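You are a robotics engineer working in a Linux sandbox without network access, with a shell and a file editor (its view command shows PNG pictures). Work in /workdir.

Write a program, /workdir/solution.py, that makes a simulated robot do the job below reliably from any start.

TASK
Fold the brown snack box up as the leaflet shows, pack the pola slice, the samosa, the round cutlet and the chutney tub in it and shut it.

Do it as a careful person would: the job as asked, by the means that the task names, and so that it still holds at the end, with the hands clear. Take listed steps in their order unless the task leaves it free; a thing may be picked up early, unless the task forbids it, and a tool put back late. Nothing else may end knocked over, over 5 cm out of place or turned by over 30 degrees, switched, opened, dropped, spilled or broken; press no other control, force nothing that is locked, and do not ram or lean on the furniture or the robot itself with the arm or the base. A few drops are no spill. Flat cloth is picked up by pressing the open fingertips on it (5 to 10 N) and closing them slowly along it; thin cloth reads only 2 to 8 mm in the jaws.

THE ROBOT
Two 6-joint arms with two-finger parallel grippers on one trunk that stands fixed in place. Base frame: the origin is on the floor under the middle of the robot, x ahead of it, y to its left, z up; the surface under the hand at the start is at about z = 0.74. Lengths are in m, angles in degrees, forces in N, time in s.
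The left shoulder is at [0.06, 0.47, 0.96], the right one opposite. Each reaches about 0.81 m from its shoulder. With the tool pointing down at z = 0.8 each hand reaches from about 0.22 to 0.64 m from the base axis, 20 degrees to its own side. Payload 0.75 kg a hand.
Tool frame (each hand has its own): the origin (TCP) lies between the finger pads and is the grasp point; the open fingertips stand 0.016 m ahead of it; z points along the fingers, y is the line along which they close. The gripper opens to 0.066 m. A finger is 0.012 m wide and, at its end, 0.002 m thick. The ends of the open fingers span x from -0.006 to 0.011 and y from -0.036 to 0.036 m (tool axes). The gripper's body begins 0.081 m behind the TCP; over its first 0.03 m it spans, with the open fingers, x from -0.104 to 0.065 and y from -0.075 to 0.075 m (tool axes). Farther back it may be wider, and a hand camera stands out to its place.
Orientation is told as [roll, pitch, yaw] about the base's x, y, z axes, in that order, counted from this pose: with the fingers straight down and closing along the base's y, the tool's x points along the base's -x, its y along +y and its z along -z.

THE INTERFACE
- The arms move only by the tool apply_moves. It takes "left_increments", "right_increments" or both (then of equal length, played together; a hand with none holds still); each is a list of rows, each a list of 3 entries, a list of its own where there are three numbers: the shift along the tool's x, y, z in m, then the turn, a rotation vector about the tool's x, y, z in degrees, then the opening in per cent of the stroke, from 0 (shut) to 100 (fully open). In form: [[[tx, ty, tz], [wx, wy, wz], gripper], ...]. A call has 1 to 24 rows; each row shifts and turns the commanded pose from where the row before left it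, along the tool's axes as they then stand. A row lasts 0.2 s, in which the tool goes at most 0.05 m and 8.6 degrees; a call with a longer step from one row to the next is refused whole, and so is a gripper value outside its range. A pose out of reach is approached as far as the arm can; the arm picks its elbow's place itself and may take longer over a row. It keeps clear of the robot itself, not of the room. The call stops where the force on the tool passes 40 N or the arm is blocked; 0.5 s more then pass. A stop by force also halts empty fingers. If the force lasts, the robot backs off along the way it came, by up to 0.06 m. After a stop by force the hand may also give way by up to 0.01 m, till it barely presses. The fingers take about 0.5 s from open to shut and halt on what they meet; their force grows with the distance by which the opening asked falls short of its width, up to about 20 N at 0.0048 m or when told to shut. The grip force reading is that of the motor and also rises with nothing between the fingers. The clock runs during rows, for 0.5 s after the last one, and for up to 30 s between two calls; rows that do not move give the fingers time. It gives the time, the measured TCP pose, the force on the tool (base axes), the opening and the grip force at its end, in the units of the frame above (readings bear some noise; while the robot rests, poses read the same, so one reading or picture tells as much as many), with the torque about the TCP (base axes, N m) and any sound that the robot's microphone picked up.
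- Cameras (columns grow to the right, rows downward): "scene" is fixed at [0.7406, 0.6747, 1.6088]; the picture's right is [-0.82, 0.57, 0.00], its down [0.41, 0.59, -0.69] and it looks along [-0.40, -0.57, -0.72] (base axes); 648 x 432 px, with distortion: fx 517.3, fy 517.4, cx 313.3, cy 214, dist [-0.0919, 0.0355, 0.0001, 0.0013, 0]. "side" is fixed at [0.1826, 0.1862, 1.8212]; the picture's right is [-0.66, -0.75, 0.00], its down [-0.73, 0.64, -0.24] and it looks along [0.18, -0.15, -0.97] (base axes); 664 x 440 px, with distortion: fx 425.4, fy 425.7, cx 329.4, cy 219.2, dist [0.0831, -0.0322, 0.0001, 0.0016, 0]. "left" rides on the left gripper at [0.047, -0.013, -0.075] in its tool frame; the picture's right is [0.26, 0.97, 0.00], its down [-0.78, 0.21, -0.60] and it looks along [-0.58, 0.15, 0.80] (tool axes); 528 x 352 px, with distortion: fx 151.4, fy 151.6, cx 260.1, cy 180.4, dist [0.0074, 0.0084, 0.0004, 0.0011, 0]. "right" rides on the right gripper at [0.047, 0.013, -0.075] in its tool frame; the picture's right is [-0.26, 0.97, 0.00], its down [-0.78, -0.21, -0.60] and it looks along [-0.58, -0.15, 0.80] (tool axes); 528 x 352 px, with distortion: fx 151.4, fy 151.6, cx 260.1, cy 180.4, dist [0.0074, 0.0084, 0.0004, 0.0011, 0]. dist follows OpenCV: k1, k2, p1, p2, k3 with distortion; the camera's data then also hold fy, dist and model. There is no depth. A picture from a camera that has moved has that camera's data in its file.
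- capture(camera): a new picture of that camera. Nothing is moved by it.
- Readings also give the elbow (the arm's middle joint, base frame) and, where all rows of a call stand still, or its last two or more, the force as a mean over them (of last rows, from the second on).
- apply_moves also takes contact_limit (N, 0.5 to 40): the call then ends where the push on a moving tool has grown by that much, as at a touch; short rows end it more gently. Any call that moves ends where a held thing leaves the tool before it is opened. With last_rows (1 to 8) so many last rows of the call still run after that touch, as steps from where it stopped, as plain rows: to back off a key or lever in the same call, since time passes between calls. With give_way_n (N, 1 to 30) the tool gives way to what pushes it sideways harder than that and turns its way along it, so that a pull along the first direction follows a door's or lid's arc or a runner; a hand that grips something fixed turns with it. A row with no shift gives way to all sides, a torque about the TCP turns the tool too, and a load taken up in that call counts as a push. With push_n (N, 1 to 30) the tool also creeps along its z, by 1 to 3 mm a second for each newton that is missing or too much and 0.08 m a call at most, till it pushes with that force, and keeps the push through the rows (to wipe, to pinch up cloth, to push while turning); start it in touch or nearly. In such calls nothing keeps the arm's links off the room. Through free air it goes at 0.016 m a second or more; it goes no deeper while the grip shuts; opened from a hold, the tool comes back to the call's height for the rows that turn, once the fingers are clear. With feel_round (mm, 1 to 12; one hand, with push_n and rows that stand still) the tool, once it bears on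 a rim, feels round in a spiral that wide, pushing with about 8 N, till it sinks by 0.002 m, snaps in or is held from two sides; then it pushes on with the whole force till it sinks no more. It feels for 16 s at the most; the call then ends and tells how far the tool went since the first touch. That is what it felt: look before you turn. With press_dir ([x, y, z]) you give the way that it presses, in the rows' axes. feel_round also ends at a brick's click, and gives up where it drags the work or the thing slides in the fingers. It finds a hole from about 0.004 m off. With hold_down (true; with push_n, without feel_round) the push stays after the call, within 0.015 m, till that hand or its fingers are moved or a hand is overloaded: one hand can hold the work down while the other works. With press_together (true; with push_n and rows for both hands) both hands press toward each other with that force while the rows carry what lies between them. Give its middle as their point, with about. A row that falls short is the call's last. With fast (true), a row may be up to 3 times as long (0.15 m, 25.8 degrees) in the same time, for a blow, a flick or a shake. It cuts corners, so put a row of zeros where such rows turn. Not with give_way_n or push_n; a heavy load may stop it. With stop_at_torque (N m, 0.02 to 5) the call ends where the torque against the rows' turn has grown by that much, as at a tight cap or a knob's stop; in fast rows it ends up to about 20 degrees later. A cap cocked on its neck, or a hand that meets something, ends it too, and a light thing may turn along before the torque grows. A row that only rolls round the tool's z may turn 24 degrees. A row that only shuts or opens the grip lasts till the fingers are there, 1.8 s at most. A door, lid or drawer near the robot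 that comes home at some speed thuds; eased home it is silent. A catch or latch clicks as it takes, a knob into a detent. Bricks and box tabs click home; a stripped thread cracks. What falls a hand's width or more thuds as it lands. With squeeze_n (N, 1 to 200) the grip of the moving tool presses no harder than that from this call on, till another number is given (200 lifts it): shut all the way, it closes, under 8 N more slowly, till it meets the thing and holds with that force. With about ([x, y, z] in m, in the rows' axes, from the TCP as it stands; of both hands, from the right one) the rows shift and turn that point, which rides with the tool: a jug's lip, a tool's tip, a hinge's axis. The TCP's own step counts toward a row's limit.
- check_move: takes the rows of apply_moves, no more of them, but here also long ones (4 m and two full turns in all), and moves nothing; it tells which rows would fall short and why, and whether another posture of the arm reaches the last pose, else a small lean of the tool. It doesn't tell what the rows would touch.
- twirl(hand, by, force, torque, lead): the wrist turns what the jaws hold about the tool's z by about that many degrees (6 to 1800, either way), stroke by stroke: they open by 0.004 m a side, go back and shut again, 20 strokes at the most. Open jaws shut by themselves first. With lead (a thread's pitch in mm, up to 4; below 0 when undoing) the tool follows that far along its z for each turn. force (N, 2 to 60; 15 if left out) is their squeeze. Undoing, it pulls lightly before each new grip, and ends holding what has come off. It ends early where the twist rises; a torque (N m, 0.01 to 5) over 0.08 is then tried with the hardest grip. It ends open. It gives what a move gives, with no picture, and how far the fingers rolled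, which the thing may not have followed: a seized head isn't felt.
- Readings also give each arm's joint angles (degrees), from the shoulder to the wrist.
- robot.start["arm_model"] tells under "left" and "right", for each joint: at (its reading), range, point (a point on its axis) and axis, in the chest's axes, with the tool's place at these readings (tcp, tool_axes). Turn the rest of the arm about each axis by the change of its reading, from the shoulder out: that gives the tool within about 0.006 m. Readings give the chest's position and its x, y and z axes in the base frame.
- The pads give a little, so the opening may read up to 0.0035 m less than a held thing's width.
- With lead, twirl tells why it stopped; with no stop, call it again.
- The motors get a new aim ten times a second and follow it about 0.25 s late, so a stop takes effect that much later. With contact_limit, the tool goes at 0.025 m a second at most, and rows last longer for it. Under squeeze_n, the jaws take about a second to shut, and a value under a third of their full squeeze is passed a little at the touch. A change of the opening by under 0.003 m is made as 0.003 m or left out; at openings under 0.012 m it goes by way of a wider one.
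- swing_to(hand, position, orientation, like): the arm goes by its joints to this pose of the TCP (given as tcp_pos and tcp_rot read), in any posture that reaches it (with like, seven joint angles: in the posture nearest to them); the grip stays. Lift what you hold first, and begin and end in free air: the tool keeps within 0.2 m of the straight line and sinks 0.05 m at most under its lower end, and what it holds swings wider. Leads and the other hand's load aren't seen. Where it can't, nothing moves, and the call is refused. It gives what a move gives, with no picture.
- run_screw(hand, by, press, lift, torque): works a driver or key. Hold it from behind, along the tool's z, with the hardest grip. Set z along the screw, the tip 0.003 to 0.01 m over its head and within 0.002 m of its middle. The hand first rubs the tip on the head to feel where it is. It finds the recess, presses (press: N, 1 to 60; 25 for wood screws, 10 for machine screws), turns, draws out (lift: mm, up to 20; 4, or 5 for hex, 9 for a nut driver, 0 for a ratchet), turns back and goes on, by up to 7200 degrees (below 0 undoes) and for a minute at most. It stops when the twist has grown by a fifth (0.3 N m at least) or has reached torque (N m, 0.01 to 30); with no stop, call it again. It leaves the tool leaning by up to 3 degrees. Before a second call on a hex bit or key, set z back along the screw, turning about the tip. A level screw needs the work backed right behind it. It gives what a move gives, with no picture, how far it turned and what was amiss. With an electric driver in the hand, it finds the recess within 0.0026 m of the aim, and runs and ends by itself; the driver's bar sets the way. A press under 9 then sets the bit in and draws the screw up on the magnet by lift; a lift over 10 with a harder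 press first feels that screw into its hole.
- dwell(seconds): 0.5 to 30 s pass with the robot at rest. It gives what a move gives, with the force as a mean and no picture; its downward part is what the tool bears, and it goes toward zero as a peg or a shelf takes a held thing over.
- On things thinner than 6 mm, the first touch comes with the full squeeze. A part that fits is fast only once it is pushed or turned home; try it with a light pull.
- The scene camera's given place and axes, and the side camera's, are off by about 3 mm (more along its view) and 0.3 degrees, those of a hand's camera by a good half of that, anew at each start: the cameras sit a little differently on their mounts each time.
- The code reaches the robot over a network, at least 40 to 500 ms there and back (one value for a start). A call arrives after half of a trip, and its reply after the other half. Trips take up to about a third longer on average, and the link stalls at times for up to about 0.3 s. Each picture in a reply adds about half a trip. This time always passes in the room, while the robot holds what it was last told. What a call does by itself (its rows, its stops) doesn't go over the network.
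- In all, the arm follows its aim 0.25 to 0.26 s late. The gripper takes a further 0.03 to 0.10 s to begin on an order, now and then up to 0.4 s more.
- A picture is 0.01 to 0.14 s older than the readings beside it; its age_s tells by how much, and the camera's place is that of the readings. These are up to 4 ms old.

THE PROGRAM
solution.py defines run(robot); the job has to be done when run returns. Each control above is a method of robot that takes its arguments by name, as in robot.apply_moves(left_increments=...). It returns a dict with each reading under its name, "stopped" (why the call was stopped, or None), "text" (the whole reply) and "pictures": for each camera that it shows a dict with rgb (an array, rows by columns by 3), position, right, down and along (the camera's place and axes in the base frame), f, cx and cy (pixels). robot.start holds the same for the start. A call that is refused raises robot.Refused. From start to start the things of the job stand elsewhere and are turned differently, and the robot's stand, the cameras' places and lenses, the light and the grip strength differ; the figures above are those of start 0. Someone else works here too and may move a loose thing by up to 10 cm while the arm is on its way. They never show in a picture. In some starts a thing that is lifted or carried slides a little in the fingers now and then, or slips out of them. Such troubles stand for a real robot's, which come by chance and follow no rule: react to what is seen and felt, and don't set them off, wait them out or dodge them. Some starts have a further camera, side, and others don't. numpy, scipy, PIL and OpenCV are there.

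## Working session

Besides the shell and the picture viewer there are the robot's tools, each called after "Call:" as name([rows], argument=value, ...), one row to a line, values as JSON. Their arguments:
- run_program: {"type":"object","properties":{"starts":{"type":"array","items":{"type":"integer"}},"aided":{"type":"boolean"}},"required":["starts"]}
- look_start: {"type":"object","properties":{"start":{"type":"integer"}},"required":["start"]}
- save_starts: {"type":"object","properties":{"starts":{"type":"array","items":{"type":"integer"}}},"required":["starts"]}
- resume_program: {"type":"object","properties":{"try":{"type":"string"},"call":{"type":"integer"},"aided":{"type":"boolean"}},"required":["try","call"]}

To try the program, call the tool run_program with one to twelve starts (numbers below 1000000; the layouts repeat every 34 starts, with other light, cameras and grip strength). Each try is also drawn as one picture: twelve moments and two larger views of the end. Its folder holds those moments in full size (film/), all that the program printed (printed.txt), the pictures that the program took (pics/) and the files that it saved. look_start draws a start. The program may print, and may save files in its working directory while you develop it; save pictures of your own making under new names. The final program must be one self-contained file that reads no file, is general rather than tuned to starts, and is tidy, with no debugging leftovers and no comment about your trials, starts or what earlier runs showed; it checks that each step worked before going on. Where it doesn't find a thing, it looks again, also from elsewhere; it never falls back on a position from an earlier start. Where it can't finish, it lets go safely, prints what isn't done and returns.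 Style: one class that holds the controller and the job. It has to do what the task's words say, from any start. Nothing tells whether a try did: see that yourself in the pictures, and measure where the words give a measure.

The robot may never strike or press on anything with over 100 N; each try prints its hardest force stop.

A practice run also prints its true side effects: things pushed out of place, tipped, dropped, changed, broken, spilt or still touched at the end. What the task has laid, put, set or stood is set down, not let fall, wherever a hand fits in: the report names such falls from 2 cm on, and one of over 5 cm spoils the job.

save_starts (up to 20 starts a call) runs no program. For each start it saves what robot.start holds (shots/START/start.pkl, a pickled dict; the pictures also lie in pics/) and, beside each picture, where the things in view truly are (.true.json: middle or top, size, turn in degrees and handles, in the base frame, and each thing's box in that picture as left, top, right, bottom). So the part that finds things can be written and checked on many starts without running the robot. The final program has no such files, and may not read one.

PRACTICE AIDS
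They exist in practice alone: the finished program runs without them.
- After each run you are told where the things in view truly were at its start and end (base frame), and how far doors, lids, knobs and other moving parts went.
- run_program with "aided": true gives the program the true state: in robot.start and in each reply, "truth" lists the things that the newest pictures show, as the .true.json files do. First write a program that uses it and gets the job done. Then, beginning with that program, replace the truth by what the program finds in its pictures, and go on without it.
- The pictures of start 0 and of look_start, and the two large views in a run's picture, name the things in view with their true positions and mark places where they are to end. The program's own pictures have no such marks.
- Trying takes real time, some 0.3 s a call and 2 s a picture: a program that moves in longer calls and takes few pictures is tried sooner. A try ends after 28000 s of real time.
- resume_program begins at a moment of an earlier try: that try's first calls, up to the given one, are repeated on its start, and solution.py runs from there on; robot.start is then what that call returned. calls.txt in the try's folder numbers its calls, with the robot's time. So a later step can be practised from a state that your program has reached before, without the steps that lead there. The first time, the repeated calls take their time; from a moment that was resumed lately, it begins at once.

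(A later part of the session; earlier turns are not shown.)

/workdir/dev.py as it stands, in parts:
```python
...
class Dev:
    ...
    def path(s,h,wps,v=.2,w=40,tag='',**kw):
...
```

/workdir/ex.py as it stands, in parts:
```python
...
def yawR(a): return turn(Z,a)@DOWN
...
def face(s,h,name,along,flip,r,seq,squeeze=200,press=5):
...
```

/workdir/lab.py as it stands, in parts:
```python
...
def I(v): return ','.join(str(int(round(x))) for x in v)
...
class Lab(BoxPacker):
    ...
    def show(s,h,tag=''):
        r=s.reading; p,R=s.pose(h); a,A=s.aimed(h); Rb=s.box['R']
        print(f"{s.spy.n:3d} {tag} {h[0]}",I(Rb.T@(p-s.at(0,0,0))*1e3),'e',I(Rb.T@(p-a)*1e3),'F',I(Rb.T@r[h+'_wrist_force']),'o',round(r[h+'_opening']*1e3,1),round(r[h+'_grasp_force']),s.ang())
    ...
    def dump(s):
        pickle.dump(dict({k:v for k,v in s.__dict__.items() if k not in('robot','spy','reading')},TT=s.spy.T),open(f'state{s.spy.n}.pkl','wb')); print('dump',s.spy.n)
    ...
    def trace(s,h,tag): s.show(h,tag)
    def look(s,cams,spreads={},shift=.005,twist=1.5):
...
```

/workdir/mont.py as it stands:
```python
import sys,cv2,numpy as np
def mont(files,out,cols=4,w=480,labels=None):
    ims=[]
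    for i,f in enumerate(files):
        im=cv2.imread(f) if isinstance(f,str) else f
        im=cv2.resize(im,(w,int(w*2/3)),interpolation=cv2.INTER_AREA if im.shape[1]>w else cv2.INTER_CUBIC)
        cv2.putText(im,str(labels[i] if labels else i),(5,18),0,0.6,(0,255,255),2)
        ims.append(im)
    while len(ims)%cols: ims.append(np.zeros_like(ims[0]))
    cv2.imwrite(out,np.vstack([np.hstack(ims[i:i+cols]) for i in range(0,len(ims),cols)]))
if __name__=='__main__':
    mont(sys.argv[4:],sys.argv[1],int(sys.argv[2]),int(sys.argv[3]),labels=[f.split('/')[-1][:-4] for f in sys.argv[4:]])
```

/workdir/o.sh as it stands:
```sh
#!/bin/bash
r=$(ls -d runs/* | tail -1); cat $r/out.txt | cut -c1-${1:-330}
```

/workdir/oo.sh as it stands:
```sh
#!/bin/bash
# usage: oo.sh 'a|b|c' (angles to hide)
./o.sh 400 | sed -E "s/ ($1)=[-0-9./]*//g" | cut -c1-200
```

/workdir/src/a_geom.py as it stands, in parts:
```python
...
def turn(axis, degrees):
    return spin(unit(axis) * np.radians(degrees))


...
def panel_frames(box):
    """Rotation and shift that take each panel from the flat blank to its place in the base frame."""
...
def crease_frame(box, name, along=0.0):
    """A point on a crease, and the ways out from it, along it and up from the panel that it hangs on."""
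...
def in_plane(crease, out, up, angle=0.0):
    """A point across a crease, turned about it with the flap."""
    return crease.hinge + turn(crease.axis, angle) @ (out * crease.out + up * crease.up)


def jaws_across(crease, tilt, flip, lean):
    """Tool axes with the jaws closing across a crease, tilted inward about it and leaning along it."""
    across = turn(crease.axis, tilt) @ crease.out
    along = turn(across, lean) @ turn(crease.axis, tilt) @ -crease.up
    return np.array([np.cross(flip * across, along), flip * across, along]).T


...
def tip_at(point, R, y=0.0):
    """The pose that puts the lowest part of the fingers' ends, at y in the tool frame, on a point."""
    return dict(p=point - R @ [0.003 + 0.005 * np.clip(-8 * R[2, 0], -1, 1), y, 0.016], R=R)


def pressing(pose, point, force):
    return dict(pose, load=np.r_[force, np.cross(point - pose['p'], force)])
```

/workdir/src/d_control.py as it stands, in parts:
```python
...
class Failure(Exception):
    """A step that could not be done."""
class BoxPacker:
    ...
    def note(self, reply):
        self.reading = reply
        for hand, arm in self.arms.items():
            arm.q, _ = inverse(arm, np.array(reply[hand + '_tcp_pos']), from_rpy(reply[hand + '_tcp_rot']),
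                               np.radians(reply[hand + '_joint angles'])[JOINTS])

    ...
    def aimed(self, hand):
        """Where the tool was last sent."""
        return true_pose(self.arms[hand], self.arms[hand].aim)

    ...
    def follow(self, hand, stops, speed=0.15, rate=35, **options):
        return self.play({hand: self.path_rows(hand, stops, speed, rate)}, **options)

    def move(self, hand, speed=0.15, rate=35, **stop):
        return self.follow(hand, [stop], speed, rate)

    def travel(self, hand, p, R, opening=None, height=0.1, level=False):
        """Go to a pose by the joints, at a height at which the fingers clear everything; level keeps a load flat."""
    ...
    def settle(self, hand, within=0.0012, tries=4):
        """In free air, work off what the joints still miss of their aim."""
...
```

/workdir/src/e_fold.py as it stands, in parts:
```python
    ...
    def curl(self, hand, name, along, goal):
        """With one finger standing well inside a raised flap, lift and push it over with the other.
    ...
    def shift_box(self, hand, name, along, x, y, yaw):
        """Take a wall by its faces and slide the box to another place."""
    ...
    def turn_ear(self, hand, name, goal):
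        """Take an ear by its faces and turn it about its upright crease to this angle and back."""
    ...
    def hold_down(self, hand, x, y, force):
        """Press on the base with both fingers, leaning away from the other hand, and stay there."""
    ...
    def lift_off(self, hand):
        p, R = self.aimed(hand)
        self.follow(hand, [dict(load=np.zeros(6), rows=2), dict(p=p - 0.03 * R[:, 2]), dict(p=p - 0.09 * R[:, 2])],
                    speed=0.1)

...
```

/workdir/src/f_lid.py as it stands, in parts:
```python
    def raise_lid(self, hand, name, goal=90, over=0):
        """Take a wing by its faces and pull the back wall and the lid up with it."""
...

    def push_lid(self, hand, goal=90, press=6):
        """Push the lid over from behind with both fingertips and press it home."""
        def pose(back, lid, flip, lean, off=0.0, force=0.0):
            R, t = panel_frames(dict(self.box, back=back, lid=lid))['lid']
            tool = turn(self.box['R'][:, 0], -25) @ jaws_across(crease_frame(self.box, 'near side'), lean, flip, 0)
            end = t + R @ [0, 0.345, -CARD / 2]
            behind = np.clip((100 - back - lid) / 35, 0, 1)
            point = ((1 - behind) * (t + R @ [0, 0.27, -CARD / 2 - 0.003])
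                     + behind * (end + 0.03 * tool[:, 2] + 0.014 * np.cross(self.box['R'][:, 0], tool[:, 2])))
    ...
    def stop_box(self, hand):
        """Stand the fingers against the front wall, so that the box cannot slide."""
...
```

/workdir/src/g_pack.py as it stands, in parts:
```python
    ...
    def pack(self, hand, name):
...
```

Call:
resume_program(try="050_start3", call=555, aided=true)

```text
start 3: the program ran to its end; ended at 1430 s after 228 calls; force stops 0; side effects: snack box front is still touched; snack box lid is still touched; picture: runs/057_start3/film.png
truly, at the start (base frame, m): brown snack box middle [0.351, 0.113, 0.741], turned 0.0 degrees; pola slice middle [0.344, -0.199, 0.761], turned 71.0 degrees; brown snack box inside top [0.351, 0.115, 0.743], turned 0.0 degrees; samosa middle [0.422, -0.225, 0.759], turned 71.0 degrees; round cutlet middle [0.502, -0.253, 0.759], turned -109.0 degrees; chutney tub middle [0.58, -0.28, 0.761], turned 71.0 degrees; brown snack box front wall middle [0.35, -0.012, 0.741], turned to -0.0 degrees (shut 90.0, open 0.0); brown snack box wall top middle [0.35, -0.04, 0.741], turned to -0.0 degrees (shut 90.0, open 0.0); brown snack box left side middle [0.23, 0.114, 0.741], turned to 0.0 degrees (shut 90.0, open 0.0); brown snack box right side middle [0.471, 0.113, 0.741], turned to 0.0 degrees (shut 90.0, open 0.0); brown snack box inner wall middle [0.35, -0.067, 0.741], turned to 0.0 degrees (shut 90.0, open 0.0); brown snack box left front ear middle [0.23, -0.013, 0.741], turned to -0.0 degrees (shut 90.0, open 0.0); brown snack box right front ear middle [0.471, -0.015, 0.741], turned to -0.0 degrees (shut 90.0, open 0.0); brown snack box back wall middle [0.351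, 0.239, 0.741], turned to -0.0 degrees (shut 90.0, open 0.0); small white board middle [0.462, -0.239, 0.745], turned 71.0 degrees; brown snack box left back ear middle [0.231, 0.239, 0.741], turned to 0.0 degrees (shut 90.0, open 0.0)
truly, at the end (base frame, m): brown snack box middle [0.38, 0.055, 0.741], turned 0.0 degrees; pola slice middle [0.419, 0.098, 0.754], turned -90.0 degrees; brown snack box inside top [0.38, 0.056, 0.743], turned 0.0 degrees; samosa middle [0.344, 0.086, 0.752], turned -127.0 degrees; round cutlet middle [0.418, 0.019, 0.752], turned -63.0 degrees; chutney tub middle [0.342, 0.019, 0.754], turned 112.0 degrees; brown snack box front wall middle [0.381, -0.047, 0.766], turned to 89.6 degrees (shut 90.0, open 0.0); brown snack box inner wall middle [0.381, -0.04, 0.767], turned to 101.0 degrees (shut 90.0, open 0.0); brown snack box wall top middle [0.381, -0.044, 0.79], turned to 77.9 degrees (shut 90.0, open 0.0); brown snack box lid flap middle [0.381, -0.009, 0.874], turned to 98.5 degrees (shut 90.0, open 0.0); brown snack box lid middle [0.38, 0.08, 0.841], turned to 64.8 degrees (shut 90.0, open 0.0); brown snack box left front ear middle [0.313, -0.044, 0.766], turned to 89.6 degrees (shut 90.0, open 0.0); brown snack box right lid wing middle [0.47, 0.068, 0.827], turned to 96.2 degrees (shut 90.0, open 0.0); brown snack box left lid wing middle [0.288, 0.067, 0.826], turned to 88.8 degrees (shut 90.0, open 0.0); brown snack box left side middle [0.284, 0.054, 0.766], turned to 89.9 degrees (shut 90.0, open 0.0); brown snack box right side middle [0.477, 0.055, 0.766], turned to 89.4 degrees (shut 90.0, open 0.0)
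truly, parts that move: brown snack box front wall turns from 90 (shut) to 0 (open) degrees: -0 at the start, -0 to 89.7 on the way, 89.6 at the end; brown snack box wall top turns from 90 (shut) to 0 (open) degrees: -0 at the start, -0 to 78.7 on the way, 77.9 at the end; brown snack box left side turns from 90 (shut) to 0 (open) degrees: 0 at the start, 0 to 90.1 on the way, 89.9 at the end; brown snack box right side turns from 90 (shut) to 0 (open) degrees: 0 at the start, 0 to 89.7 on the way, 89.4 at the end; brown snack box inner wall turns from 90 (shut) to 0 (open) degrees: 0 at the start, 0 to 101.6 on the way, 101 at the end; brown snack box left front ear turns from 90 (shut) to 0 (open) degrees: -0 at the start, -0 to 89.6 on the way, 89.6 at the end; brown snack box right front ear turns from 90 (shut) to 0 (open) degrees: -0 at the start, -0 to 89.6 on the way, 89.6 at the end; brown snack box back wall turns from 90 (shut) to 0 (open) degrees: -0 at the start, -0.2 to 90.5 on the way, 90.5 at the end
```

```bash
cd /workdir; ./oo.sh 'front|top|inner|ns|fs|nfe|ffe' | sed 's/namespace//; s/array//g' | awk '/ r -?[0-9]/{sub(/ tuck.*| back.*/,"")}1' | grep -v "seen\|again\|down\|off r\|grip r\|over r\|packed\|curl \|anchor"
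```

```text
561 grip (-1, 0) l -52,113,41 e -1,1,-3 F 0,-1,4 o 1.8 33 T[0.392, 0.096] 5 tuck=98.8 nbe=74.1 fbe=75.7 nw=64.4 fw=70.6
563 ear l -82,52,40 e 1,0,-1 F 2,-4,0 o 1.9 33 T[0.382, 0.083] -1 tilt2 tuck=98.8 nbe=154.8 fbe=75.7 nw=64.4 fw=70.6
   reseed
567 fit60 141 0.87 d [5.  1.7] 0.1 tuck=103/99 nbe=91/90 nw=65/64 fbe=77/76 fw=70/71
569 grip (-1, 0) l 55,108,41 e 0,0,-3 F 0,-1,3 o 1.8 33 T[0.383, 0.084] -1 tuck=98.8 nbe=89.8 fbe=76.8 nw=64.4 fw=70.5
571 ear l 84,56,40 e -2,-3,-1 F -5,2,5 o 1.9 33 T[0.393, 0.074] 5 tilt2 tuck=98.8 nbe=89.7 fbe=154.8 nw=64.4 fw=70.5
   reseed
575 fit61 49 0.74 d [3.3 1.6] -0.1 tuck=101/99 nbe=90/90 nw=64/64 fbe=92/90 fw=70/70
586 dwell l -47,245,21 e 0,-2,1 F -4,0,25 o 11.5 0 T[0.392, 0.074] 5 tuck=98.7 nbe=89.7 fbe=90.0 nw=167.1 fw=70.5
588 off l -74,245,84 e 1,-2,0 F 1,0,-2 o 66.0 0 T[0.393, 0.074] 5 tuck=98.7 nbe=89.7 fbe=90.0 nw=96.1 fw=70.5
589 fit62 95 0.84 d [5.2 2.9] 0.2 tuck=99/99 nbe=90/90 nw=98/96 fbe=90/90 fw=71/70
596 dwell l 47,251,21 e 2,2,0 F 4,-1,21 o 11.8 0 T[0.394, 0.074] 5 tuck=98.7 nbe=89.7 fbe=90.0 nw=96.1 fw=167.5
598 off l 73,248,84 e 1,-1,0 F -1,0,-3 o 65.8 0 T[0.391, 0.074] 5 tuck=98.7 nbe=89.7 fbe=89.9 nw=96.0 fw=96.3
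599 fit63 86 0.85 d [4.5 1.8] -0.3 tuck=98/99 nbe=90/90 nw=96/96 fbe=89/90 fw=97/96
601 hold r 1,-16,17 e 1,1,-1 F 2,1,18 o 39.7 0 T[0.391, 0.074] 5
dump 601
603 grip (-1, 0) l -96,237,33 e -1,0,-4 F 1,-1,1 o 2.5 8 T[0.39, 0.075] 5 tuck=98.7 nbe=89.7 fbe=89.9 nw=89.2 fw=96.3
604 raise [22.425  0.   ] l -95,216,87 e 0,-4,-1 F -2,-3,-5 o 2.5 9 T[0.39, 0.075] 5 lid=3.0 tuck=98.7 nbe=89.7 fbe=89.9 nw=89.2 fw=96.3
605 raise [44.95  0.  ] l -95,179,126 e 0,-2,-3 F -1,0,-6 o 2.6 8 T[0.39, 0.075] 5 lid=3.2 tuck=98.7 nbe=89.7 fbe=89.9 nw=88.9 fw=96.3
606 raise [67.475  0.   ] l -94,130,148 e 1,2,-3 F -2,5,-4 o 2.5 8 T[0.39, 0.075] 5 back=63.8 lid=3.4 tuck=98.7 nbe=89.7 fbe=89.9 nw=89.4 fw=96.3
607 raise [90.  0.] l -93,73,150 e 2,2,-2 F -4,8,-3 o 2.5 8 T[0.39, 0.075] 5 back=85.9 lid=3.7 tuck=98.7 nbe=89.7 fbe=89.9 nw=89.9 fw=96.3
609 dwell l -93,72,150 e 2,1,-2 F -3,6,-2 o 2.5 8 T[0.39, 0.075] 5 back=86.1 lid=3.7 tuck=98.7 nbe=89.7 fbe=89.9 nw=89.9 fw=96.3
610 back l -95,178,129 e 0,-3,0 F 3,-4,-2 o 2.5 9 T[0.39, 0.075] 5 back=86.1 lid=2.4 tuck=98.7 nbe=89.7 fbe=89.9 nw=88.8 fw=96.3
612 off l -94,164,165 e 1,0,0 F 0,1,-3 o 50.5 0 T[0.39, 0.075] 5 back=30.9 tuck=98.7 nbe=89.6 fbe=89.9 nw=88.8 fw=96.3
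614 fit64 226 0.82 d [4.6 1.1] 0.1 back=31/31 tuck=101/99 nbe=89/90 nw=86/89 fbe=92/90 fw=95/96
   off near front ear 84.97136152986386 89.6
dump 616
619 moved r -20,-116,37 e 2,-3,-3 F 3,2,-2 o 8.6 13 T[0.38, 0.054] -1
623 fit65 202 0.83 d [4.4 2. ] 0.5 back=29/30 lid=-1/-1 tuck=104/99 nbe=90/90 nw=85/89 fbe=93/90 fw=96/96
   off tuck 104.01060262376649 98.7
646 set r 43,20,21 e 5,0,2 F -4,-5,2 o 38.9 2 T[0.38, 0.054] -1
[('pola slice', [0.418, 0.097, 0.754], 0)]
676 set r -37,32,23 e -1,1,2 F 0,-1,1 o 45.4 4 T[0.38, 0.054] -1
[('samosa', [0.344, 0.086, 0.752], 0)]
708 set r 39,-39,22 e -1,-3,0 F -1,-1,4 o 48.8 2 T[0.38, 0.054] -1
[('round cutlet', [0.417, 0.019, 0.752], 0)]
746 set r -37,-35,23 e 0,0,1 F -1,1,1 o 42.8 3 T[0.38, 0.054] -1
[('chutney tub', [0.341, 0.02, 0.754], 0)]
754 fit66 260 0.89 d [4.6 0.5] 0.6 back=30/30 lid=-1/-1 tuck=103/99 nbe=88/90 nw=85/89 fbe=92/90 fw=96/96
   off tuck 102.71949361449208 98.7
dump 754
756 stop r 0,-112,28 e 0,-3,1 F -3,-4,2 o 59.8 0 T[0.38, 0.054] -1
758 push 30,-1 l -1,324,95 e -1,-1,-2 F 2,1,-1 o 60.0 0 T[0.38, 0.054] -1 back=29.8 tuck=98.7 nbe=89.5 fbe=89.7 nw=88.8 fw=96.2
759 push 40,-1 l 1,302,134 e 1,0,1 F 0,0,-2 o 60.0 0 T[0.38, 0.054] -1 back=29.8 tuck=98.7 nbe=89.5 fbe=89.7 nw=88.8 fw=96.2
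760 push 50,-1 l 1,272,166 e 1,-1,2 F 0,0,-4 o 60.0 0 T[0.38, 0.054] -1 back=29.8 tuck=98.7 nbe=89.5 fbe=89.7 nw=88.8 fw=96.2
761 push 60,-1 l -1,238,192 e -1,-1,3 F 0,1,-2 o 60.0 0 T[0.38, 0.054] -1 back=29.8 lid=2.3 tuck=98.7 nbe=89.5 fbe=89.7 nw=88.8 fw=96.2
762 push 70,-1 l -1,198,204 e -1,0,0 F -3,2,0 o 60.0 0 T[0.38, 0.054] -1 back=29.8 lid=4.0 tuck=98.7 nbe=89.5 fbe=89.7 nw=88.8 fw=96.2
763 push 80,-1 l 0,154,203 e 0,-1,-1 F -3,2,-1 o 60.0 0 T[0.38, 0.054] -1 back=29.8 lid=5.2 tuck=98.7 nbe=89.5 fbe=89.7 nw=88.8 fw=96.2
764 push 90,-1 l -1,118,195 e -1,0,-2 F -3,3,0 o 60.0 0 T[0.38, 0.054] -1 back=29.8 lid=6.5 tuck=98.7 nbe=89.5 fbe=89.7 nw=88.8 fw=96.2
765 push 90,6 l 1,101,186 e 1,0,-2 F -3,3,-1 o 60.0 0 T[0.38, 0.054] -1 back=29.8 lid=7.4 tuck=98.7 nbe=89.5 fbe=89.7 nw=88.8 fw=96.2
766 push 90,14 l 1,89,179 e 1,2,-2 F -3,4,-1 o 60.0 0 T[0.38, 0.054] -1 back=29.8 lid=13.7 tuck=98.7 nbe=89.5 fbe=89.7 nw=88.8 fw=96.2
767 push 90,21 l 1,73,175 e 1,1,-2 F -3,5,2 o 60.0 0 T[0.38, 0.054] -1 back=29.8 lid=21.6 tuck=98.7 nbe=89.5 fbe=89.7 nw=88.8 fw=96.2
768 push 90,29 l 2,59,168 e 2,2,-2 F -3,4,0 o 60.0 0 T[0.38, 0.054] -1 back=90.5 lid=28.7 tuck=98.7 nbe=89.5 fbe=89.7 nw=88.8 fw=96.2
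769 push 90,37 l 2,45,160 e 2,2,-2 F -3,4,0 o 60.0 1 T[0.38, 0.054] -1 back=90.5 lid=36.2 tuck=98.7 nbe=89.5 fbe=89.7 nw=88.8 fw=96.2
770 push 90,44 l 3,32,149 e 3,2,-3 F -2,5,1 o 60.0 0 T[0.38, 0.054] -1 back=90.5 lid=44.1 tuck=98.7 nbe=89.5 fbe=89.7 nw=88.8 fw=96.2
771 push 90,52 l 2,20,139 e 2,1,-2 F -4,6,1 o 60.1 0 T[0.38, 0.054] -1 back=90.5 lid=51.2 tuck=99.0 nbe=89.5 fbe=89.7 nw=88.8 fw=96.2
772 push 90,60 l 3,11,126 e 3,2,-2 F -3,5,2 o 59.9 0 T[0.381, 0.054] 0 back=90.5 lid=58.4 tuck=99.4 nbe=89.5 fbe=89.7 nw=88.8 fw=96.2
773 push 90,67 l 3,3,112 e 3,2,-1 F -3,4,2 o 59.9 0 T[0.381, 0.054] 0 back=90.5 lid=65.7 tuck=98.9 nbe=89.5 fbe=89.7 nw=88.8 fw=96.2
774 push 90,75 l 3,-3,97 e 3,2,-2 F -3,4,2 o 60.0 0 T[0.381, 0.054] 0 back=90.5 lid=74.2 tuck=98.8 nbe=89.5 fbe=89.7 nw=88.8 fw=96.2
775 push 90,82 l 3,-6,82 e 3,2,-1 F -2,3,2 o 60.0 0 T[0.381, 0.054] 0 back=90.5 lid=81.8 tuck=98.7 nbe=89.5 fbe=89.7 nw=88.8 fw=96.2
776 push 90,90 l 3,-8,67 e 3,1,0 F -2,4,1 o 59.9 0 T[0.381, 0.054] 0 back=90.5 lid=89.6 tuck=98.7 nbe=89.5 fbe=89.7 nw=88.8 fw=96.2
777 press l 2,-9,63 e 2,1,-5 F -1,2,3 o 59.8 0 T[0.38, 0.055] 0 back=90.5 lid=91.7 tuck=98.6 nbe=89.5 fbe=89.7 nw=88.8 fw=96.2
dump 777
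779 off l 2,-9,69 e 2,1,-1 F 0,0,-2 o 60.0 0 T[0.38, 0.055] 0 back=90.5 lid=88.6 tuck=98.5 nbe=89.5 fbe=89.7 nw=88.8 fw=96.2
780 off l 1,-9,76 e 1,1,-1 F 0,1,-3 o 60.0 0 T[0.38, 0.055] 0 back=90.5 lid=85.7 tuck=98.5 nbe=89.5 fbe=89.7 nw=88.8 fw=96.2
781 off l 1,-9,96 e 1,0,-1 F 0,-1,-3 o 60.0 0 T[0.38, 0.055] 0 back=90.5 lid=79.9 tuck=98.5 nbe=89.5 fbe=89.7 nw=88.8 fw=96.2
782 off l 1,-10,146 e 1,0,-1 F 0,1,-2 o 60.0 0 T[0.38, 0.055] 0 back=90.5 lid=64.8 tuck=98.5 nbe=89.5 fbe=89.7 nw=88.8 fw=96.2
783  l 1,-10,146 e 1,0,-1 F 0,1,-2 o 60.0 0 T[0.38, 0.055] 0 back=90.5 lid=64.8 tuck=98.5 nbe=89.5 fbe=89.7 nw=88.8 fw=96.2
```

```bash
cd /workdir; cat > solution.py <<'E'
import sys; sys.path.insert(0,'/workdir')
from ex import *
def run(robot):
    s=Lab(robot,'057_start3',777); h='left'
    p,R=s.aimed(h)
    s.move(h,p=p+.012*Z,load=np.zeros(6)); s.show(h,'up')
    s.move(h,p=p+.012*Z-.07*s.box['R'][:,1],speed=.05); s.show(h,'fwd')
    q=s.aimed(h)[0]-.012*Z
    for f in (5,12,20):
        s.move(h,p=q,load=np.r_[0,0,-f,0,0,0],speed=.03,rows=4); s.show(h,f'press{f}')
    s.robot.capture(camera='scene'); s.robot.capture(camera='right')
    s.note(s.spy.dwell(seconds=10)); s.show(h,'dwell')
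    s.move(h,p=q+.02*Z,load=np.zeros(6),speed=.02); s.show(h,'up')
    s.move(h,p=q+.2*Z,speed=.05); s.show(h,'up')
    s.move(h,p=q+.25*Z+.2*Y); s.robot.capture(camera='scene'); s.note(s.spy.dwell(seconds=10)); s.show(h,'dwell')
E
```

```text
(no output)
```

Call:
resume_program(try="057_start3", call=777, aided=true)

```text
start 3: the program ran to its end; ended at 1462 s after 13 calls; force stops 0; side effects: snack box front is still touched; picture: runs/058_start3/film.png
truly, at the start (base frame, m): brown snack box middle [0.351, 0.113, 0.741], turned 0.0 degrees; pola slice middle [0.344, -0.199, 0.761], turned 71.0 degrees; brown snack box inside top [0.351, 0.115, 0.743], turned 0.0 degrees; samosa middle [0.422, -0.225, 0.759], turned 71.0 degrees; round cutlet middle [0.502, -0.253, 0.759], turned -109.0 degrees; chutney tub middle [0.58, -0.28, 0.761], turned 71.0 degrees; brown snack box front wall middle [0.35, -0.012, 0.741], turned to -0.0 degrees (shut 90.0, open 0.0); brown snack box wall top middle [0.35, -0.04, 0.741], turned to -0.0 degrees (shut 90.0, open 0.0); brown snack box left side middle [0.23, 0.114, 0.741], turned to 0.0 degrees (shut 90.0, open 0.0); brown snack box right side middle [0.471, 0.113, 0.741], turned to 0.0 degrees (shut 90.0, open 0.0); brown snack box inner wall middle [0.35, -0.067, 0.741], turned to 0.0 degrees (shut 90.0, open 0.0); brown snack box left front ear middle [0.23, -0.013, 0.741], turned to -0.0 degrees (shut 90.0, open 0.0); brown snack box right front ear middle [0.471, -0.015, 0.741], turned to -0.0 degrees (shut 90.0, open 0.0); brown snack box back wall middle [0.351, 0.239, 0.741], turned to -0.0 degrees (shut 90.0, open 0.0); small white board middle [0.462, -0.239, 0.745], turned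 71.0 degrees; brown snack box left back ear middle [0.231, 0.239, 0.741], turned to 0.0 degrees (shut 90.0, open 0.0)
truly, at the end (base frame, m): brown snack box middle [0.37, 0.056, 0.741], turned 0.0 degrees; pola slice middle [0.409, 0.099, 0.754], turned -90.0 degrees; brown snack box inside top [0.37, 0.058, 0.743], turned 0.0 degrees; samosa middle [0.335, 0.088, 0.752], turned -128.0 degrees; round cutlet middle [0.408, 0.019, 0.752], turned -64.0 degrees; chutney tub middle [0.332, 0.021, 0.754], turned 111.0 degrees; brown snack box front wall middle [0.37, -0.046, 0.766], turned to 89.5 degrees (shut 90.0, open 0.0); brown snack box inner wall middle [0.37, -0.039, 0.767], turned to 101.1 degrees (shut 90.0, open 0.0); brown snack box wall top middle [0.37, -0.042, 0.79], turned to 77.9 degrees (shut 90.0, open 0.0); brown snack box lid flap middle [0.37, 0.093, 0.948], turned to 98.6 degrees (shut 90.0, open 0.0); brown snack box right side middle [0.467, 0.055, 0.766], turned to 89.4 degrees (shut 90.0, open 0.0); brown snack box left side middle [0.274, 0.057, 0.766], turned to 89.9 degrees (shut 90.0, open 0.0); brown snack box lid middle [0.371, 0.148, 0.87], turned to 58.3 degrees (shut 90.0, open 0.0); small white board middle [0.462, -0.239, 0.745], turned 71.0 degrees; brown snack box right lid wing middle [0.461, 0.128, 0.865], turned to 96.1 degrees (shut 90.0, open 0.0); brown snack box right back ear middle [0.441, 0.155, 0.766], turned to 88.2 degrees (shut 90.0, open 0.0)
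truly, parts that move: brown snack box front wall turns from 90 (shut) to 0 (open) degrees: -0 at the start, -0 to 89.7 on the way, 89.5 at the end; brown snack box wall top turns from 90 (shut) to 0 (open) degrees: -0 at the start, -0 to 78.7 on the way, 77.9 at the end; brown snack box left side turns from 90 (shut) to 0 (open) degrees: 0 at the start, 0 to 90.1 on the way, 89.9 at the end; brown snack box right side turns from 90 (shut) to 0 (open) degrees: 0 at the start, 0 to 89.7 on the way, 89.4 at the end; brown snack box inner wall turns from 90 (shut) to 0 (open) degrees: 0 at the start, 0 to 101.6 on the way, 101.1 at the end; brown snack box left front ear turns from 90 (shut) to 0 (open) degrees: -0 at the start, -0 to -0 on the way, -0 at the end; brown snack box right front ear turns from 90 (shut) to 0 (open) degrees: -0 at the start, -0 to -0 on the way, -0 at the end; brown snack box back wall turns from 90 (shut) to 0 (open) degrees: -0 at the start, -0.2 to 90.6 on the way, 88.6 at the end
```

```bash
cd /workdir; ./oo.sh 'front|top|inner|ns|fs|nfe|ffe'; r=$(ls -d runs/* | tail -1); python3 mont.py v/a.png 3 520 $(ls $r/pics/*.png | tail -3)
```

```text
778 up l 1,-9,78 e 1,0,-1 F 0,1,-2 o 60.0 0 T[0.38, 0.055] 0 back=89.6 lid=85.0 tuck=98.5 nbe=89.5 fbe=89.7 nw=88.8 fw=96.2
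779 fwd l 27,-56,77 e 27,24,-2 F -6,19,3 o 60.0 1 T[0.381, 0.054] 0 back=90.2 lid=86.1 tuck=98.5 nbe=89.5 fbe=89.7 nw=88.8 fw=96.1
780 press5 l 25,-58,61 e 25,22,-6 F 3,10,5 o 59.9 0 T[0.379, 0.053] 0 back=90.5 lid=91.6 tuck=98.7 nbe=89.5 fbe=89.7 nw=88.8 fw=96.1
781 press12 l 17,-63,60 e 17,16,-7 F 2,5,12 o 60.0 0 T[0.372, 0.05] 0 back=90.6 lid=91.6 tuck=98.9 nbe=89.5 fbe=89.7 nw=88.8 fw=96.1
782 press20 l 17,-63,60 e 17,16,-7 F 3,5,19 o 60.0 0 T[0.372, 0.05] 0 back=90.6 lid=91.6 tuck=99.1 nbe=89.5 fbe=89.7 nw=88.8 fw=96.1
785 dwell l 17,-63,60 e 17,16,-7 F 3,5,19 o 60.0 0 T[0.372, 0.051] 0 back=90.6 lid=91.7 tuck=102.0 nbe=89.5 fbe=90.3 nw=88.8 fw=96.1
786 up l 13,-65,75 e 13,15,-12 F 3,2,-6 o 60.0 0 T[0.371, 0.054] -1 back=88.6 lid=88.7 tuck=98.7 nbe=89.5 fbe=89.7 nw=88.8 fw=96.1
787 up l 0,-79,266 e 0,0,-2 F -4,6,-1 o 60.0 0 T[0.37, 0.056] 0 back=88.6 lid=58.3 tuck=98.6 nbe=89.6 fbe=88.2 nw=88.8 fw=96.1
790 dwell l -2,124,317 e -1,4,0 F 2,-2,0 o 60.0 0 T[0.37, 0.056] 0 back=88.6 lid=58.3 tuck=98.6 nbe=89.6 fbe=88.2 nw=88.8 fw=96.1
```

View /workdir/v/a.png

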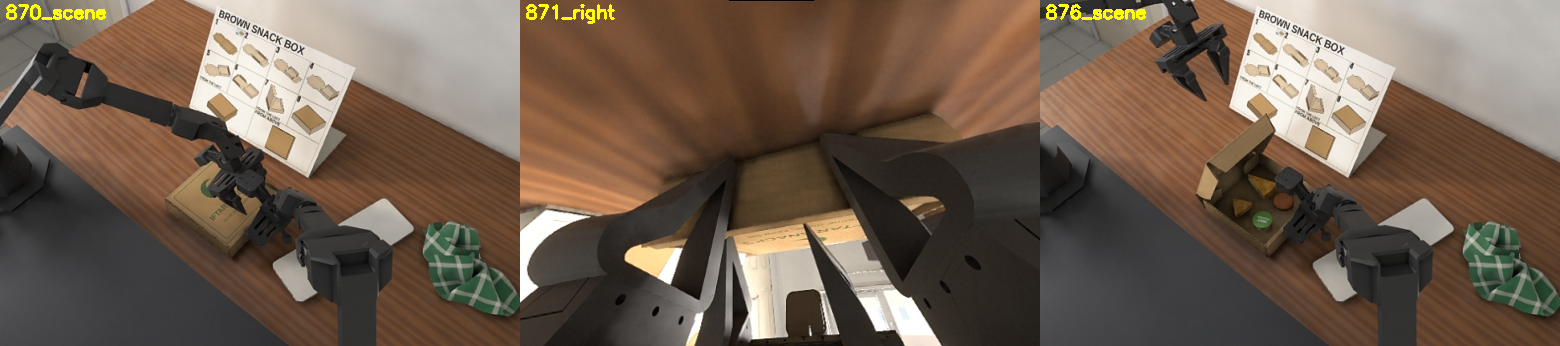

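```bash
cd /workdir; python3 - <<'E'
s=open('src/f_lid.py').read()
s=s[:s.index("    def push_lid(")]+'''    def stop_box(self, hand, name):
        """Stand the fingers on the table against the front or back wall, so that the box cannot slide."""
        crease = crease_frame(self.box, name)

        def pose(flip, lean, off=0.0, up=0.0, force=0.0):
            R = turn(crease.axis, -28) @ jaws_across(crease_frame(self.box, 'near side'), lean, flip, 0)
            point = in_plane(crease, 0.0105 + off, up - CARD / 2)
            return pressing(tip_at(point, R), point, -force * Z)

        style = self.style(hand, lambda *style: [pose(*style)], (0,))
        if style is None:
            raise Failure(f'the {name} wall is out of reach')
        self.travel(hand, pose(*style, 0.015, 0.008)['p'], pose(*style)['R'], 0.06, 0.12)
        self.follow(hand, [pose(*style, 0, 0.005)], speed=0.04)
        self.settle(hand)
        self.follow(hand, [pose(*style), dict(pose(*style, force=12), rows=3)], speed=0.04)
        self.trace(hand, 'stop')

    def push_lid(self, hand, goal):
        """Push the lid over from behind with both fingertips."""
        def pose(back, lid, flip, lean, off=0.0, force=0.0):
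            R, t = panel_frames(dict(self.box, back=back, lid=lid))['lid']
            tool = turn(self.box['R'][:, 0], -25) @ jaws_across(crease_frame(self.box, 'near side'), lean, flip, 0)
            end = t + R @ [0, 0.345, -CARD / 2]
            behind = np.clip((105 - back - lid) / 40, 0, 1)
            point = ((1 - behind) * (t + R @ [0, 0.25, -CARD / 2 - 0.003])
                     + behind * (end + 0.03 * tool[:, 2] + 0.014 * np.cross(self.box['R'][:, 0], tool[:, 2])))
            point = point + off * self.box['R'][:, 1]
            return pressing(dict(p=point - tool @ [0.003, 0, 0.016], R=tool), point, force * R[:, 2])

        back, lid = self.box['back'], self.box['lid']
        way = ([(angle, lid) for angle in np.linspace(back, 90, 7)]
               + [(90, angle) for angle in np.linspace(lid, goal, 10)[1:]])
        style = self.style(hand, lambda *style: [pose(back, lid, *style, 0.02)] + [pose(*fold, *style) for fold in way[::3]],
                           (0,))
        if style is None:
            raise Failure('the lid is out of reach')
        start = pose(back, lid, *style, 0.02)
        self.travel(hand, start['p'], start['R'], 0.06, start['p'][2] - TABLE + 0.07)
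        for part in np.array_split(way, 4):
            self.follow(hand, [pose(*fold, *style, force=1) for fold in part], speed=0.06)
            self.trace(hand, f'push {I(part[-1])}')
        self.box.update(back=89, lid=goal)

    def astride_tuck(self, total, tuck, flip, lean, off=0.0, push=0.0):
        """One fingertip on the lid near its end and the other on the tuck's outer face."""
        frames = panel_frames(dict(self.box, back=85, lid=total - 85, tuck=tuck))
        (R, t), (R_tuck, t_tuck) = frames['lid'], frames['tuck']
        inner = t + R @ [0, 0.316, -CARD / 2 - off]
        outer = t_tuck + R_tuck @ [0, 0.368, -CARD / 2 - off]
        crease = crease_frame(self.box, 'front')
        span = outer - inner
        tool = jaws_across(crease, np.degrees(np.arctan2(span[2], span @ crease.out)), flip, lean)
        return dict(pressing(tip_at((inner + outer) / 2, tool), outer, -push * R[:, 1] + (0.7 - off * 100) * R[:, 2] * (off < 0.005)),
                    opening=np.linalg.norm(span))

    def shut_lid(self):
        self.stop_box('right', 'front')
        self.push_lid('left', 62)
        self.lift_off('right')
        total, tuck = self.box['back'] + self.box['lid'], self.box['tuck']
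        style = self.style('right', lambda *style: [self.astride_tuck(total, tuck, *style, 0.02),
                                                    self.astride_tuck(166, 103, *style)])
        over = self.astride_tuck(total, tuck, *style, 0.03)
        self.travel('right', over['p'] + 0.03 * crease_frame(self.box, 'front').out, over['R'], STROKE, 0.16)
        self.look(['right', 'scene'], {'lid': (50, 75), 'tuck': (tuck - 10, tuck + 10)})
        self.dump()
        self.tuck_in(style)

    def tuck_in(self, style):
        total, tuck = self.box['back'] + self.box['lid'], self.box['tuck']
        self.follow('right', [self.astride_tuck(total, tuck, *style, 0.012)], speed=0.06)
        self.settle('right')
        self.follow('right', [self.astride_tuck(total, tuck, *style), self.astride_tuck(156, tuck, *style)], speed=0.04)
        self.trace('right', 'astride')
        p, R = self.aimed('left')
        self.follow('left', [dict(p=p - 0.03 * R[:, 2], load=np.zeros(6)), dict(p=p - 0.03 * R[:, 2] + 0.1 * self.box['R'][:, 1])])
        self.stop_box('left', 'back')
        for t in np.linspace(0, 1, 5)[1:]:
            self.follow('right', [self.astride_tuck(156 + 5 * t, tuck + t * (103 - tuck), *style, push=3 * t)], speed=0.03)
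            self.trace('right', f'tuck {t}')
        for total in (165, 168, 171, 173):
            self.follow('right', [self.astride_tuck(total, 103 - 0.5 * (total - 161), *style, push=3)], speed=0.03)
            self.trace('right', f'down {total}')
        self.robot.capture(camera='right')
        crease = crease_frame(self.box, 'front')

        def press(total, tilt, force):
            R, t = panel_frames(dict(self.box, back=86, lid=total - 86))['lid']
            point = t + R @ [0, 0.316, -CARD / 2]
            return dict(pressing(tip_at(point, jaws_across(crease, tilt, *style), -style[0] * 0.027), point, -force * Z),
                        opening=0.054)

        for stop in ((173, -20, 1), (174, -5, 2), (178, 0, 3), (181.5, 0, 4), (181.5, 0, 10)):
            self.follow('right', [dict(press(*stop), rows=3)], speed=0.03)
            self.trace('right', f'press {stop}')
        self.follow('right', [dict(rows=15)])
        self.lift_off('left')
        self.lift_off('right')
        self.trace('right', 'off')
'''
open('src/f_lid.py','w').write(s)
E
cat > solution.py <<'E'
import sys; sys.path.insert(0,'/workdir')
from ex import *
def run(robot):
    s=Lab(robot,'049_start3',533); h='left'; s.packed={}; s.waiting={}
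    s.lift_off('right'); s.travel('right',np.array([.35,-.3,.95]),yawR(0),STROKE,.12)
    s.curl(h,'tuck',0,95); s.look([h])
    for k in ('near back ear','far back ear'):
        s.turn_ear(h,k,165); s.look([h])
    for k in ('near wing','far wing'):
        s.curl(h,k,0,162); s.look([h])
    s.hold_down('right',0,-0.01,18); s.dump()
    s.raise_lid(h,'near wing',94); s.look([h,'scene']); s.lift_off('right')
    s.travel('left',np.array([.25,.5,1.0]),yawR(0),STROKE,.25); s.dump()
    h='right'
    s.shift_box(h,'front',0,.38,.06,0); s.look([h,'scene'])
    for k in FOODS:
        try: s.pack(h,k)
        except Failure as e: print(e)
    s.look([h,'scene']); s.dump(); print('SHUT')
    s.shut_lid()
    s.travel('right',np.array([.35,-.3,.95]),yawR(0),STROKE,.2); s.travel('left',np.array([.25,.5,1.0]),yawR(0),STROKE,.25)
    s.robot.capture(camera='scene'); s.show('left'); s.note(s.spy.dwell(seconds=20)); s.robot.capture(camera='scene'); s.show('left')
E
```

```text
(no output)
```

Call:
resume_program(try="049_start3", call=533, aided=true)

```text
start 3: the program crashed; ended at 1410 s after 221 calls; force stops 4, the hardest at 46 N; side effects: snack box lid is still touched; snack box flap is still touched; picture: runs/059_start3/film.png
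truly, at the start (base frame, m): brown snack box middle [0.351, 0.113, 0.741], turned 0.0 degrees; pola slice middle [0.344, -0.199, 0.761], turned 71.0 degrees; brown snack box inside top [0.351, 0.115, 0.743], turned 0.0 degrees; samosa middle [0.422, -0.225, 0.759], turned 71.0 degrees; round cutlet middle [0.502, -0.253, 0.759], turned -109.0 degrees; chutney tub middle [0.58, -0.28, 0.761], turned 71.0 degrees; brown snack box front wall middle [0.35, -0.012, 0.741], turned to -0.0 degrees (shut 90.0, open 0.0); brown snack box wall top middle [0.35, -0.04, 0.741], turned to -0.0 degrees (shut 90.0, open 0.0); brown snack box left side middle [0.23, 0.114, 0.741], turned to 0.0 degrees (shut 90.0, open 0.0); brown snack box right side middle [0.471, 0.113, 0.741], turned to 0.0 degrees (shut 90.0, open 0.0); brown snack box inner wall middle [0.35, -0.067, 0.741], turned to 0.0 degrees (shut 90.0, open 0.0); brown snack box left front ear middle [0.23, -0.013, 0.741], turned to -0.0 degrees (shut 90.0, open 0.0); brown snack box right front ear middle [0.471, -0.015, 0.741], turned to -0.0 degrees (shut 90.0, open 0.0); brown snack box back wall middle [0.351, 0.239, 0.741], turned to -0.0 degrees (shut 90.0, open 0.0); small white board middle [0.462, -0.239, 0.745], turned 71.0 degrees; brown snack box left back ear middle [0.231, 0.239, 0.741], turned to 0.0 degrees (shut 90.0, open 0.0)
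truly, at the end (base frame, m): brown snack box middle [0.372, 0.06, 0.741], turned -3.0 degrees; pola slice middle [0.408, 0.103, 0.754], turned -93.0 degrees; brown snack box inside top [0.372, 0.062, 0.743], turned -3.0 degrees; samosa middle [0.335, 0.109, 0.752], turned -13.0 degrees; round cutlet middle [0.405, 0.015, 0.753], turned 173.0 degrees; chutney tub middle [0.327, 0.018, 0.754], turned 11.0 degrees; brown snack box lid middle [0.373, 0.08, 0.833], turned to 68.9 degrees (shut 90.0, open 0.0); brown snack box lid flap middle [0.369, -0.006, 0.896], turned to -62.6 degrees (shut 90.0, open 0.0); brown snack box right lid wing middle [0.463, 0.065, 0.818], turned to 94.2 degrees (shut 90.0, open 0.0); brown snack box left lid wing middle [0.28, 0.073, 0.818], turned to 88.4 degrees (shut 90.0, open 0.0); brown snack box back wall middle [0.377, 0.164, 0.766], turned to 84.1 degrees (shut 90.0, open 0.0); brown snack box right side middle [0.469, 0.055, 0.766], turned to 89.3 degrees (shut 90.0, open 0.0); brown snack box wall top middle [0.368, -0.038, 0.79], turned to 78.0 degrees (shut 90.0, open 0.0); brown snack box right back ear middle [0.446, 0.155, 0.766], turned to 89.1 degrees (shut 90.0, open 0.0); brown snack box left side middle [0.276, 0.064, 0.766], turned to 90.0 degrees (shut 90.0, open 0.0); brown snack box left back ear middle [0.307, 0.161, 0.765], turned to 89.7 degrees (shut 90.0, open 0.0)
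truly, parts that move: brown snack box front wall turns from 90 (shut) to 0 (open) degrees: -0 at the start, -0.6 to 91.6 on the way, 89.5 at the end; brown snack box wall top turns from 90 (shut) to 0 (open) degrees: -0 at the start, -0 to 89.2 on the way, 78 at the end; brown snack box left side turns from 90 (shut) to 0 (open) degrees: 0 at the start, 0 to 149.1 on the way, 90 at the end; brown snack box right side turns from 90 (shut) to 0 (open) degrees: 0 at the start, 0 to 139.9 on the way, 89.3 at the end; brown snack box inner wall turns from 90 (shut) to 0 (open) degrees: 0 at the start, -0.1 to 115.3 on the way, 101 at the end; brown snack box left front ear turns from 90 (shut) to 0 (open) degrees: -0 at the start, -29.6 to 133.5 on the way, 89.6 at the end; brown snack box right front ear turns from 90 (shut) to 0 (open) degrees: -0 at the start, -7.9 to 135.6 on the way, 89.6 at the end; brown snack box back wall turns from 90 (shut) to 0 (open) degrees: -0 at the start, -0.7 to 90.6 on the way, 84.1 at the end
Traceback (most recent call last):
  File "solution.py", line 20, in run
    s.shut_lid()
    ~~~~~~~~~~^^
  File "<string>", line 1248, in shut_lid
  File "<string>", line 1252, in tuck_in
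  File "<string>", line 738, in follow
  File "<string>", line 732, in path_rows
lab.Failure: the right arm cannot reach [0.372 0.03  0.899]
```

```bash
cd /workdir; ./oo.sh 'front|top|inner|ns|fs|nfe|ffe|nbe|fbe' > v/o.txt; grep "fit\|dump" v/o.txt | head -12; sed -n '/SHUT/,$p' v/o.txt
```

```text
548 fit58 54 0.93 d [5.4 1. ] 0.6 tuck=56/54 nw=64/64 fw=73/71
556 fit59 131 0.88 d [4.  2.1] 0.0 tuck=53/54 nw=65/64 fw=71/71
564 fit60 47 0.81 d [2.8 1.6] -0.5 tuck=52/54 nw=64/64 fw=71/71
578 fit61 56 0.95 d [4.5 0.9] 0.1 tuck=54/54 nw=94/94 fw=70/70
592 fit62 88 0.89 d [5.5 1.9] -0.2 tuck=54/54 nw=94/94 fw=98/94
dump 594
607 fit63 120 0.53 d [4.  1.1] -0.0 back=90/90 tuck=54/54 nw=85/88 fw=94/94
dump 609
616 fit64 130 0.47 d [5.1 2.4] 0.6 back=93/90 tuck=54/54 nw=88/88 fw=94/94
740 fit65 267 0.88 d [ 4.5 -1.4] 0.2 back=32/32 lid=-2/-2 tuck=58/54 nw=84/88 fw=93/94
dump 740
754 fit66 318 0.89 d [4.4 1.9] 0.4 back=84/84 lid=69/69 tuck=-62/-63 nw=88/88 fw=93/94
SHUT
745 stop r -1,-111,18 e -1,1,0 F -1,-3,14 o 59.8 0 T[0.382, 0.056] 0 back=31.8 lid=-1.6 tuck=53.8 nw=88.4 fw=94.3
747 push 61,-2 l 0,236,193 e 0,0,2 F 0,0,-2 o 60.0 0 T[0.382, 0.056] 0 back=31.8 lid=2.0 tuck=53.9 nw=88.4 fw=94.3
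748 push 90,5 l 0,104,178 e 0,1,0 F -4,3,0 o 60.0 0 T[0.382, 0.056] 0 back=90.5 lid=7.5 tuck=53.9 nw=88.4 fw=94.3
749 push 90,34 l 2,62,148 e 2,3,-1 F -3,4,2 o 60.0 0 T[0.381, 0.054] 0 back=90.6 lid=32.1 tuck=53.9 nw=88.4 fw=94.3
750 push 90,62 l 6,30,120 e 6,6,6 F -3,8,9 o 60.2 1 T[0.386, 0.051] 1 back=90.6 lid=54.6 tuck=-28.6 nw=88.4 fw=94.3
   reseed
754 fit66 318 0.89 d [4.4 1.9] 0.4 back=84/84 lid=69/69 tuck=-62/-63 nw=88/88 fw=93/94
   scan lid 68.0 34.0 -18.0 true 68.9
   scan tuck 54.0 10.0 2.0 true -62.6
dump 754
```

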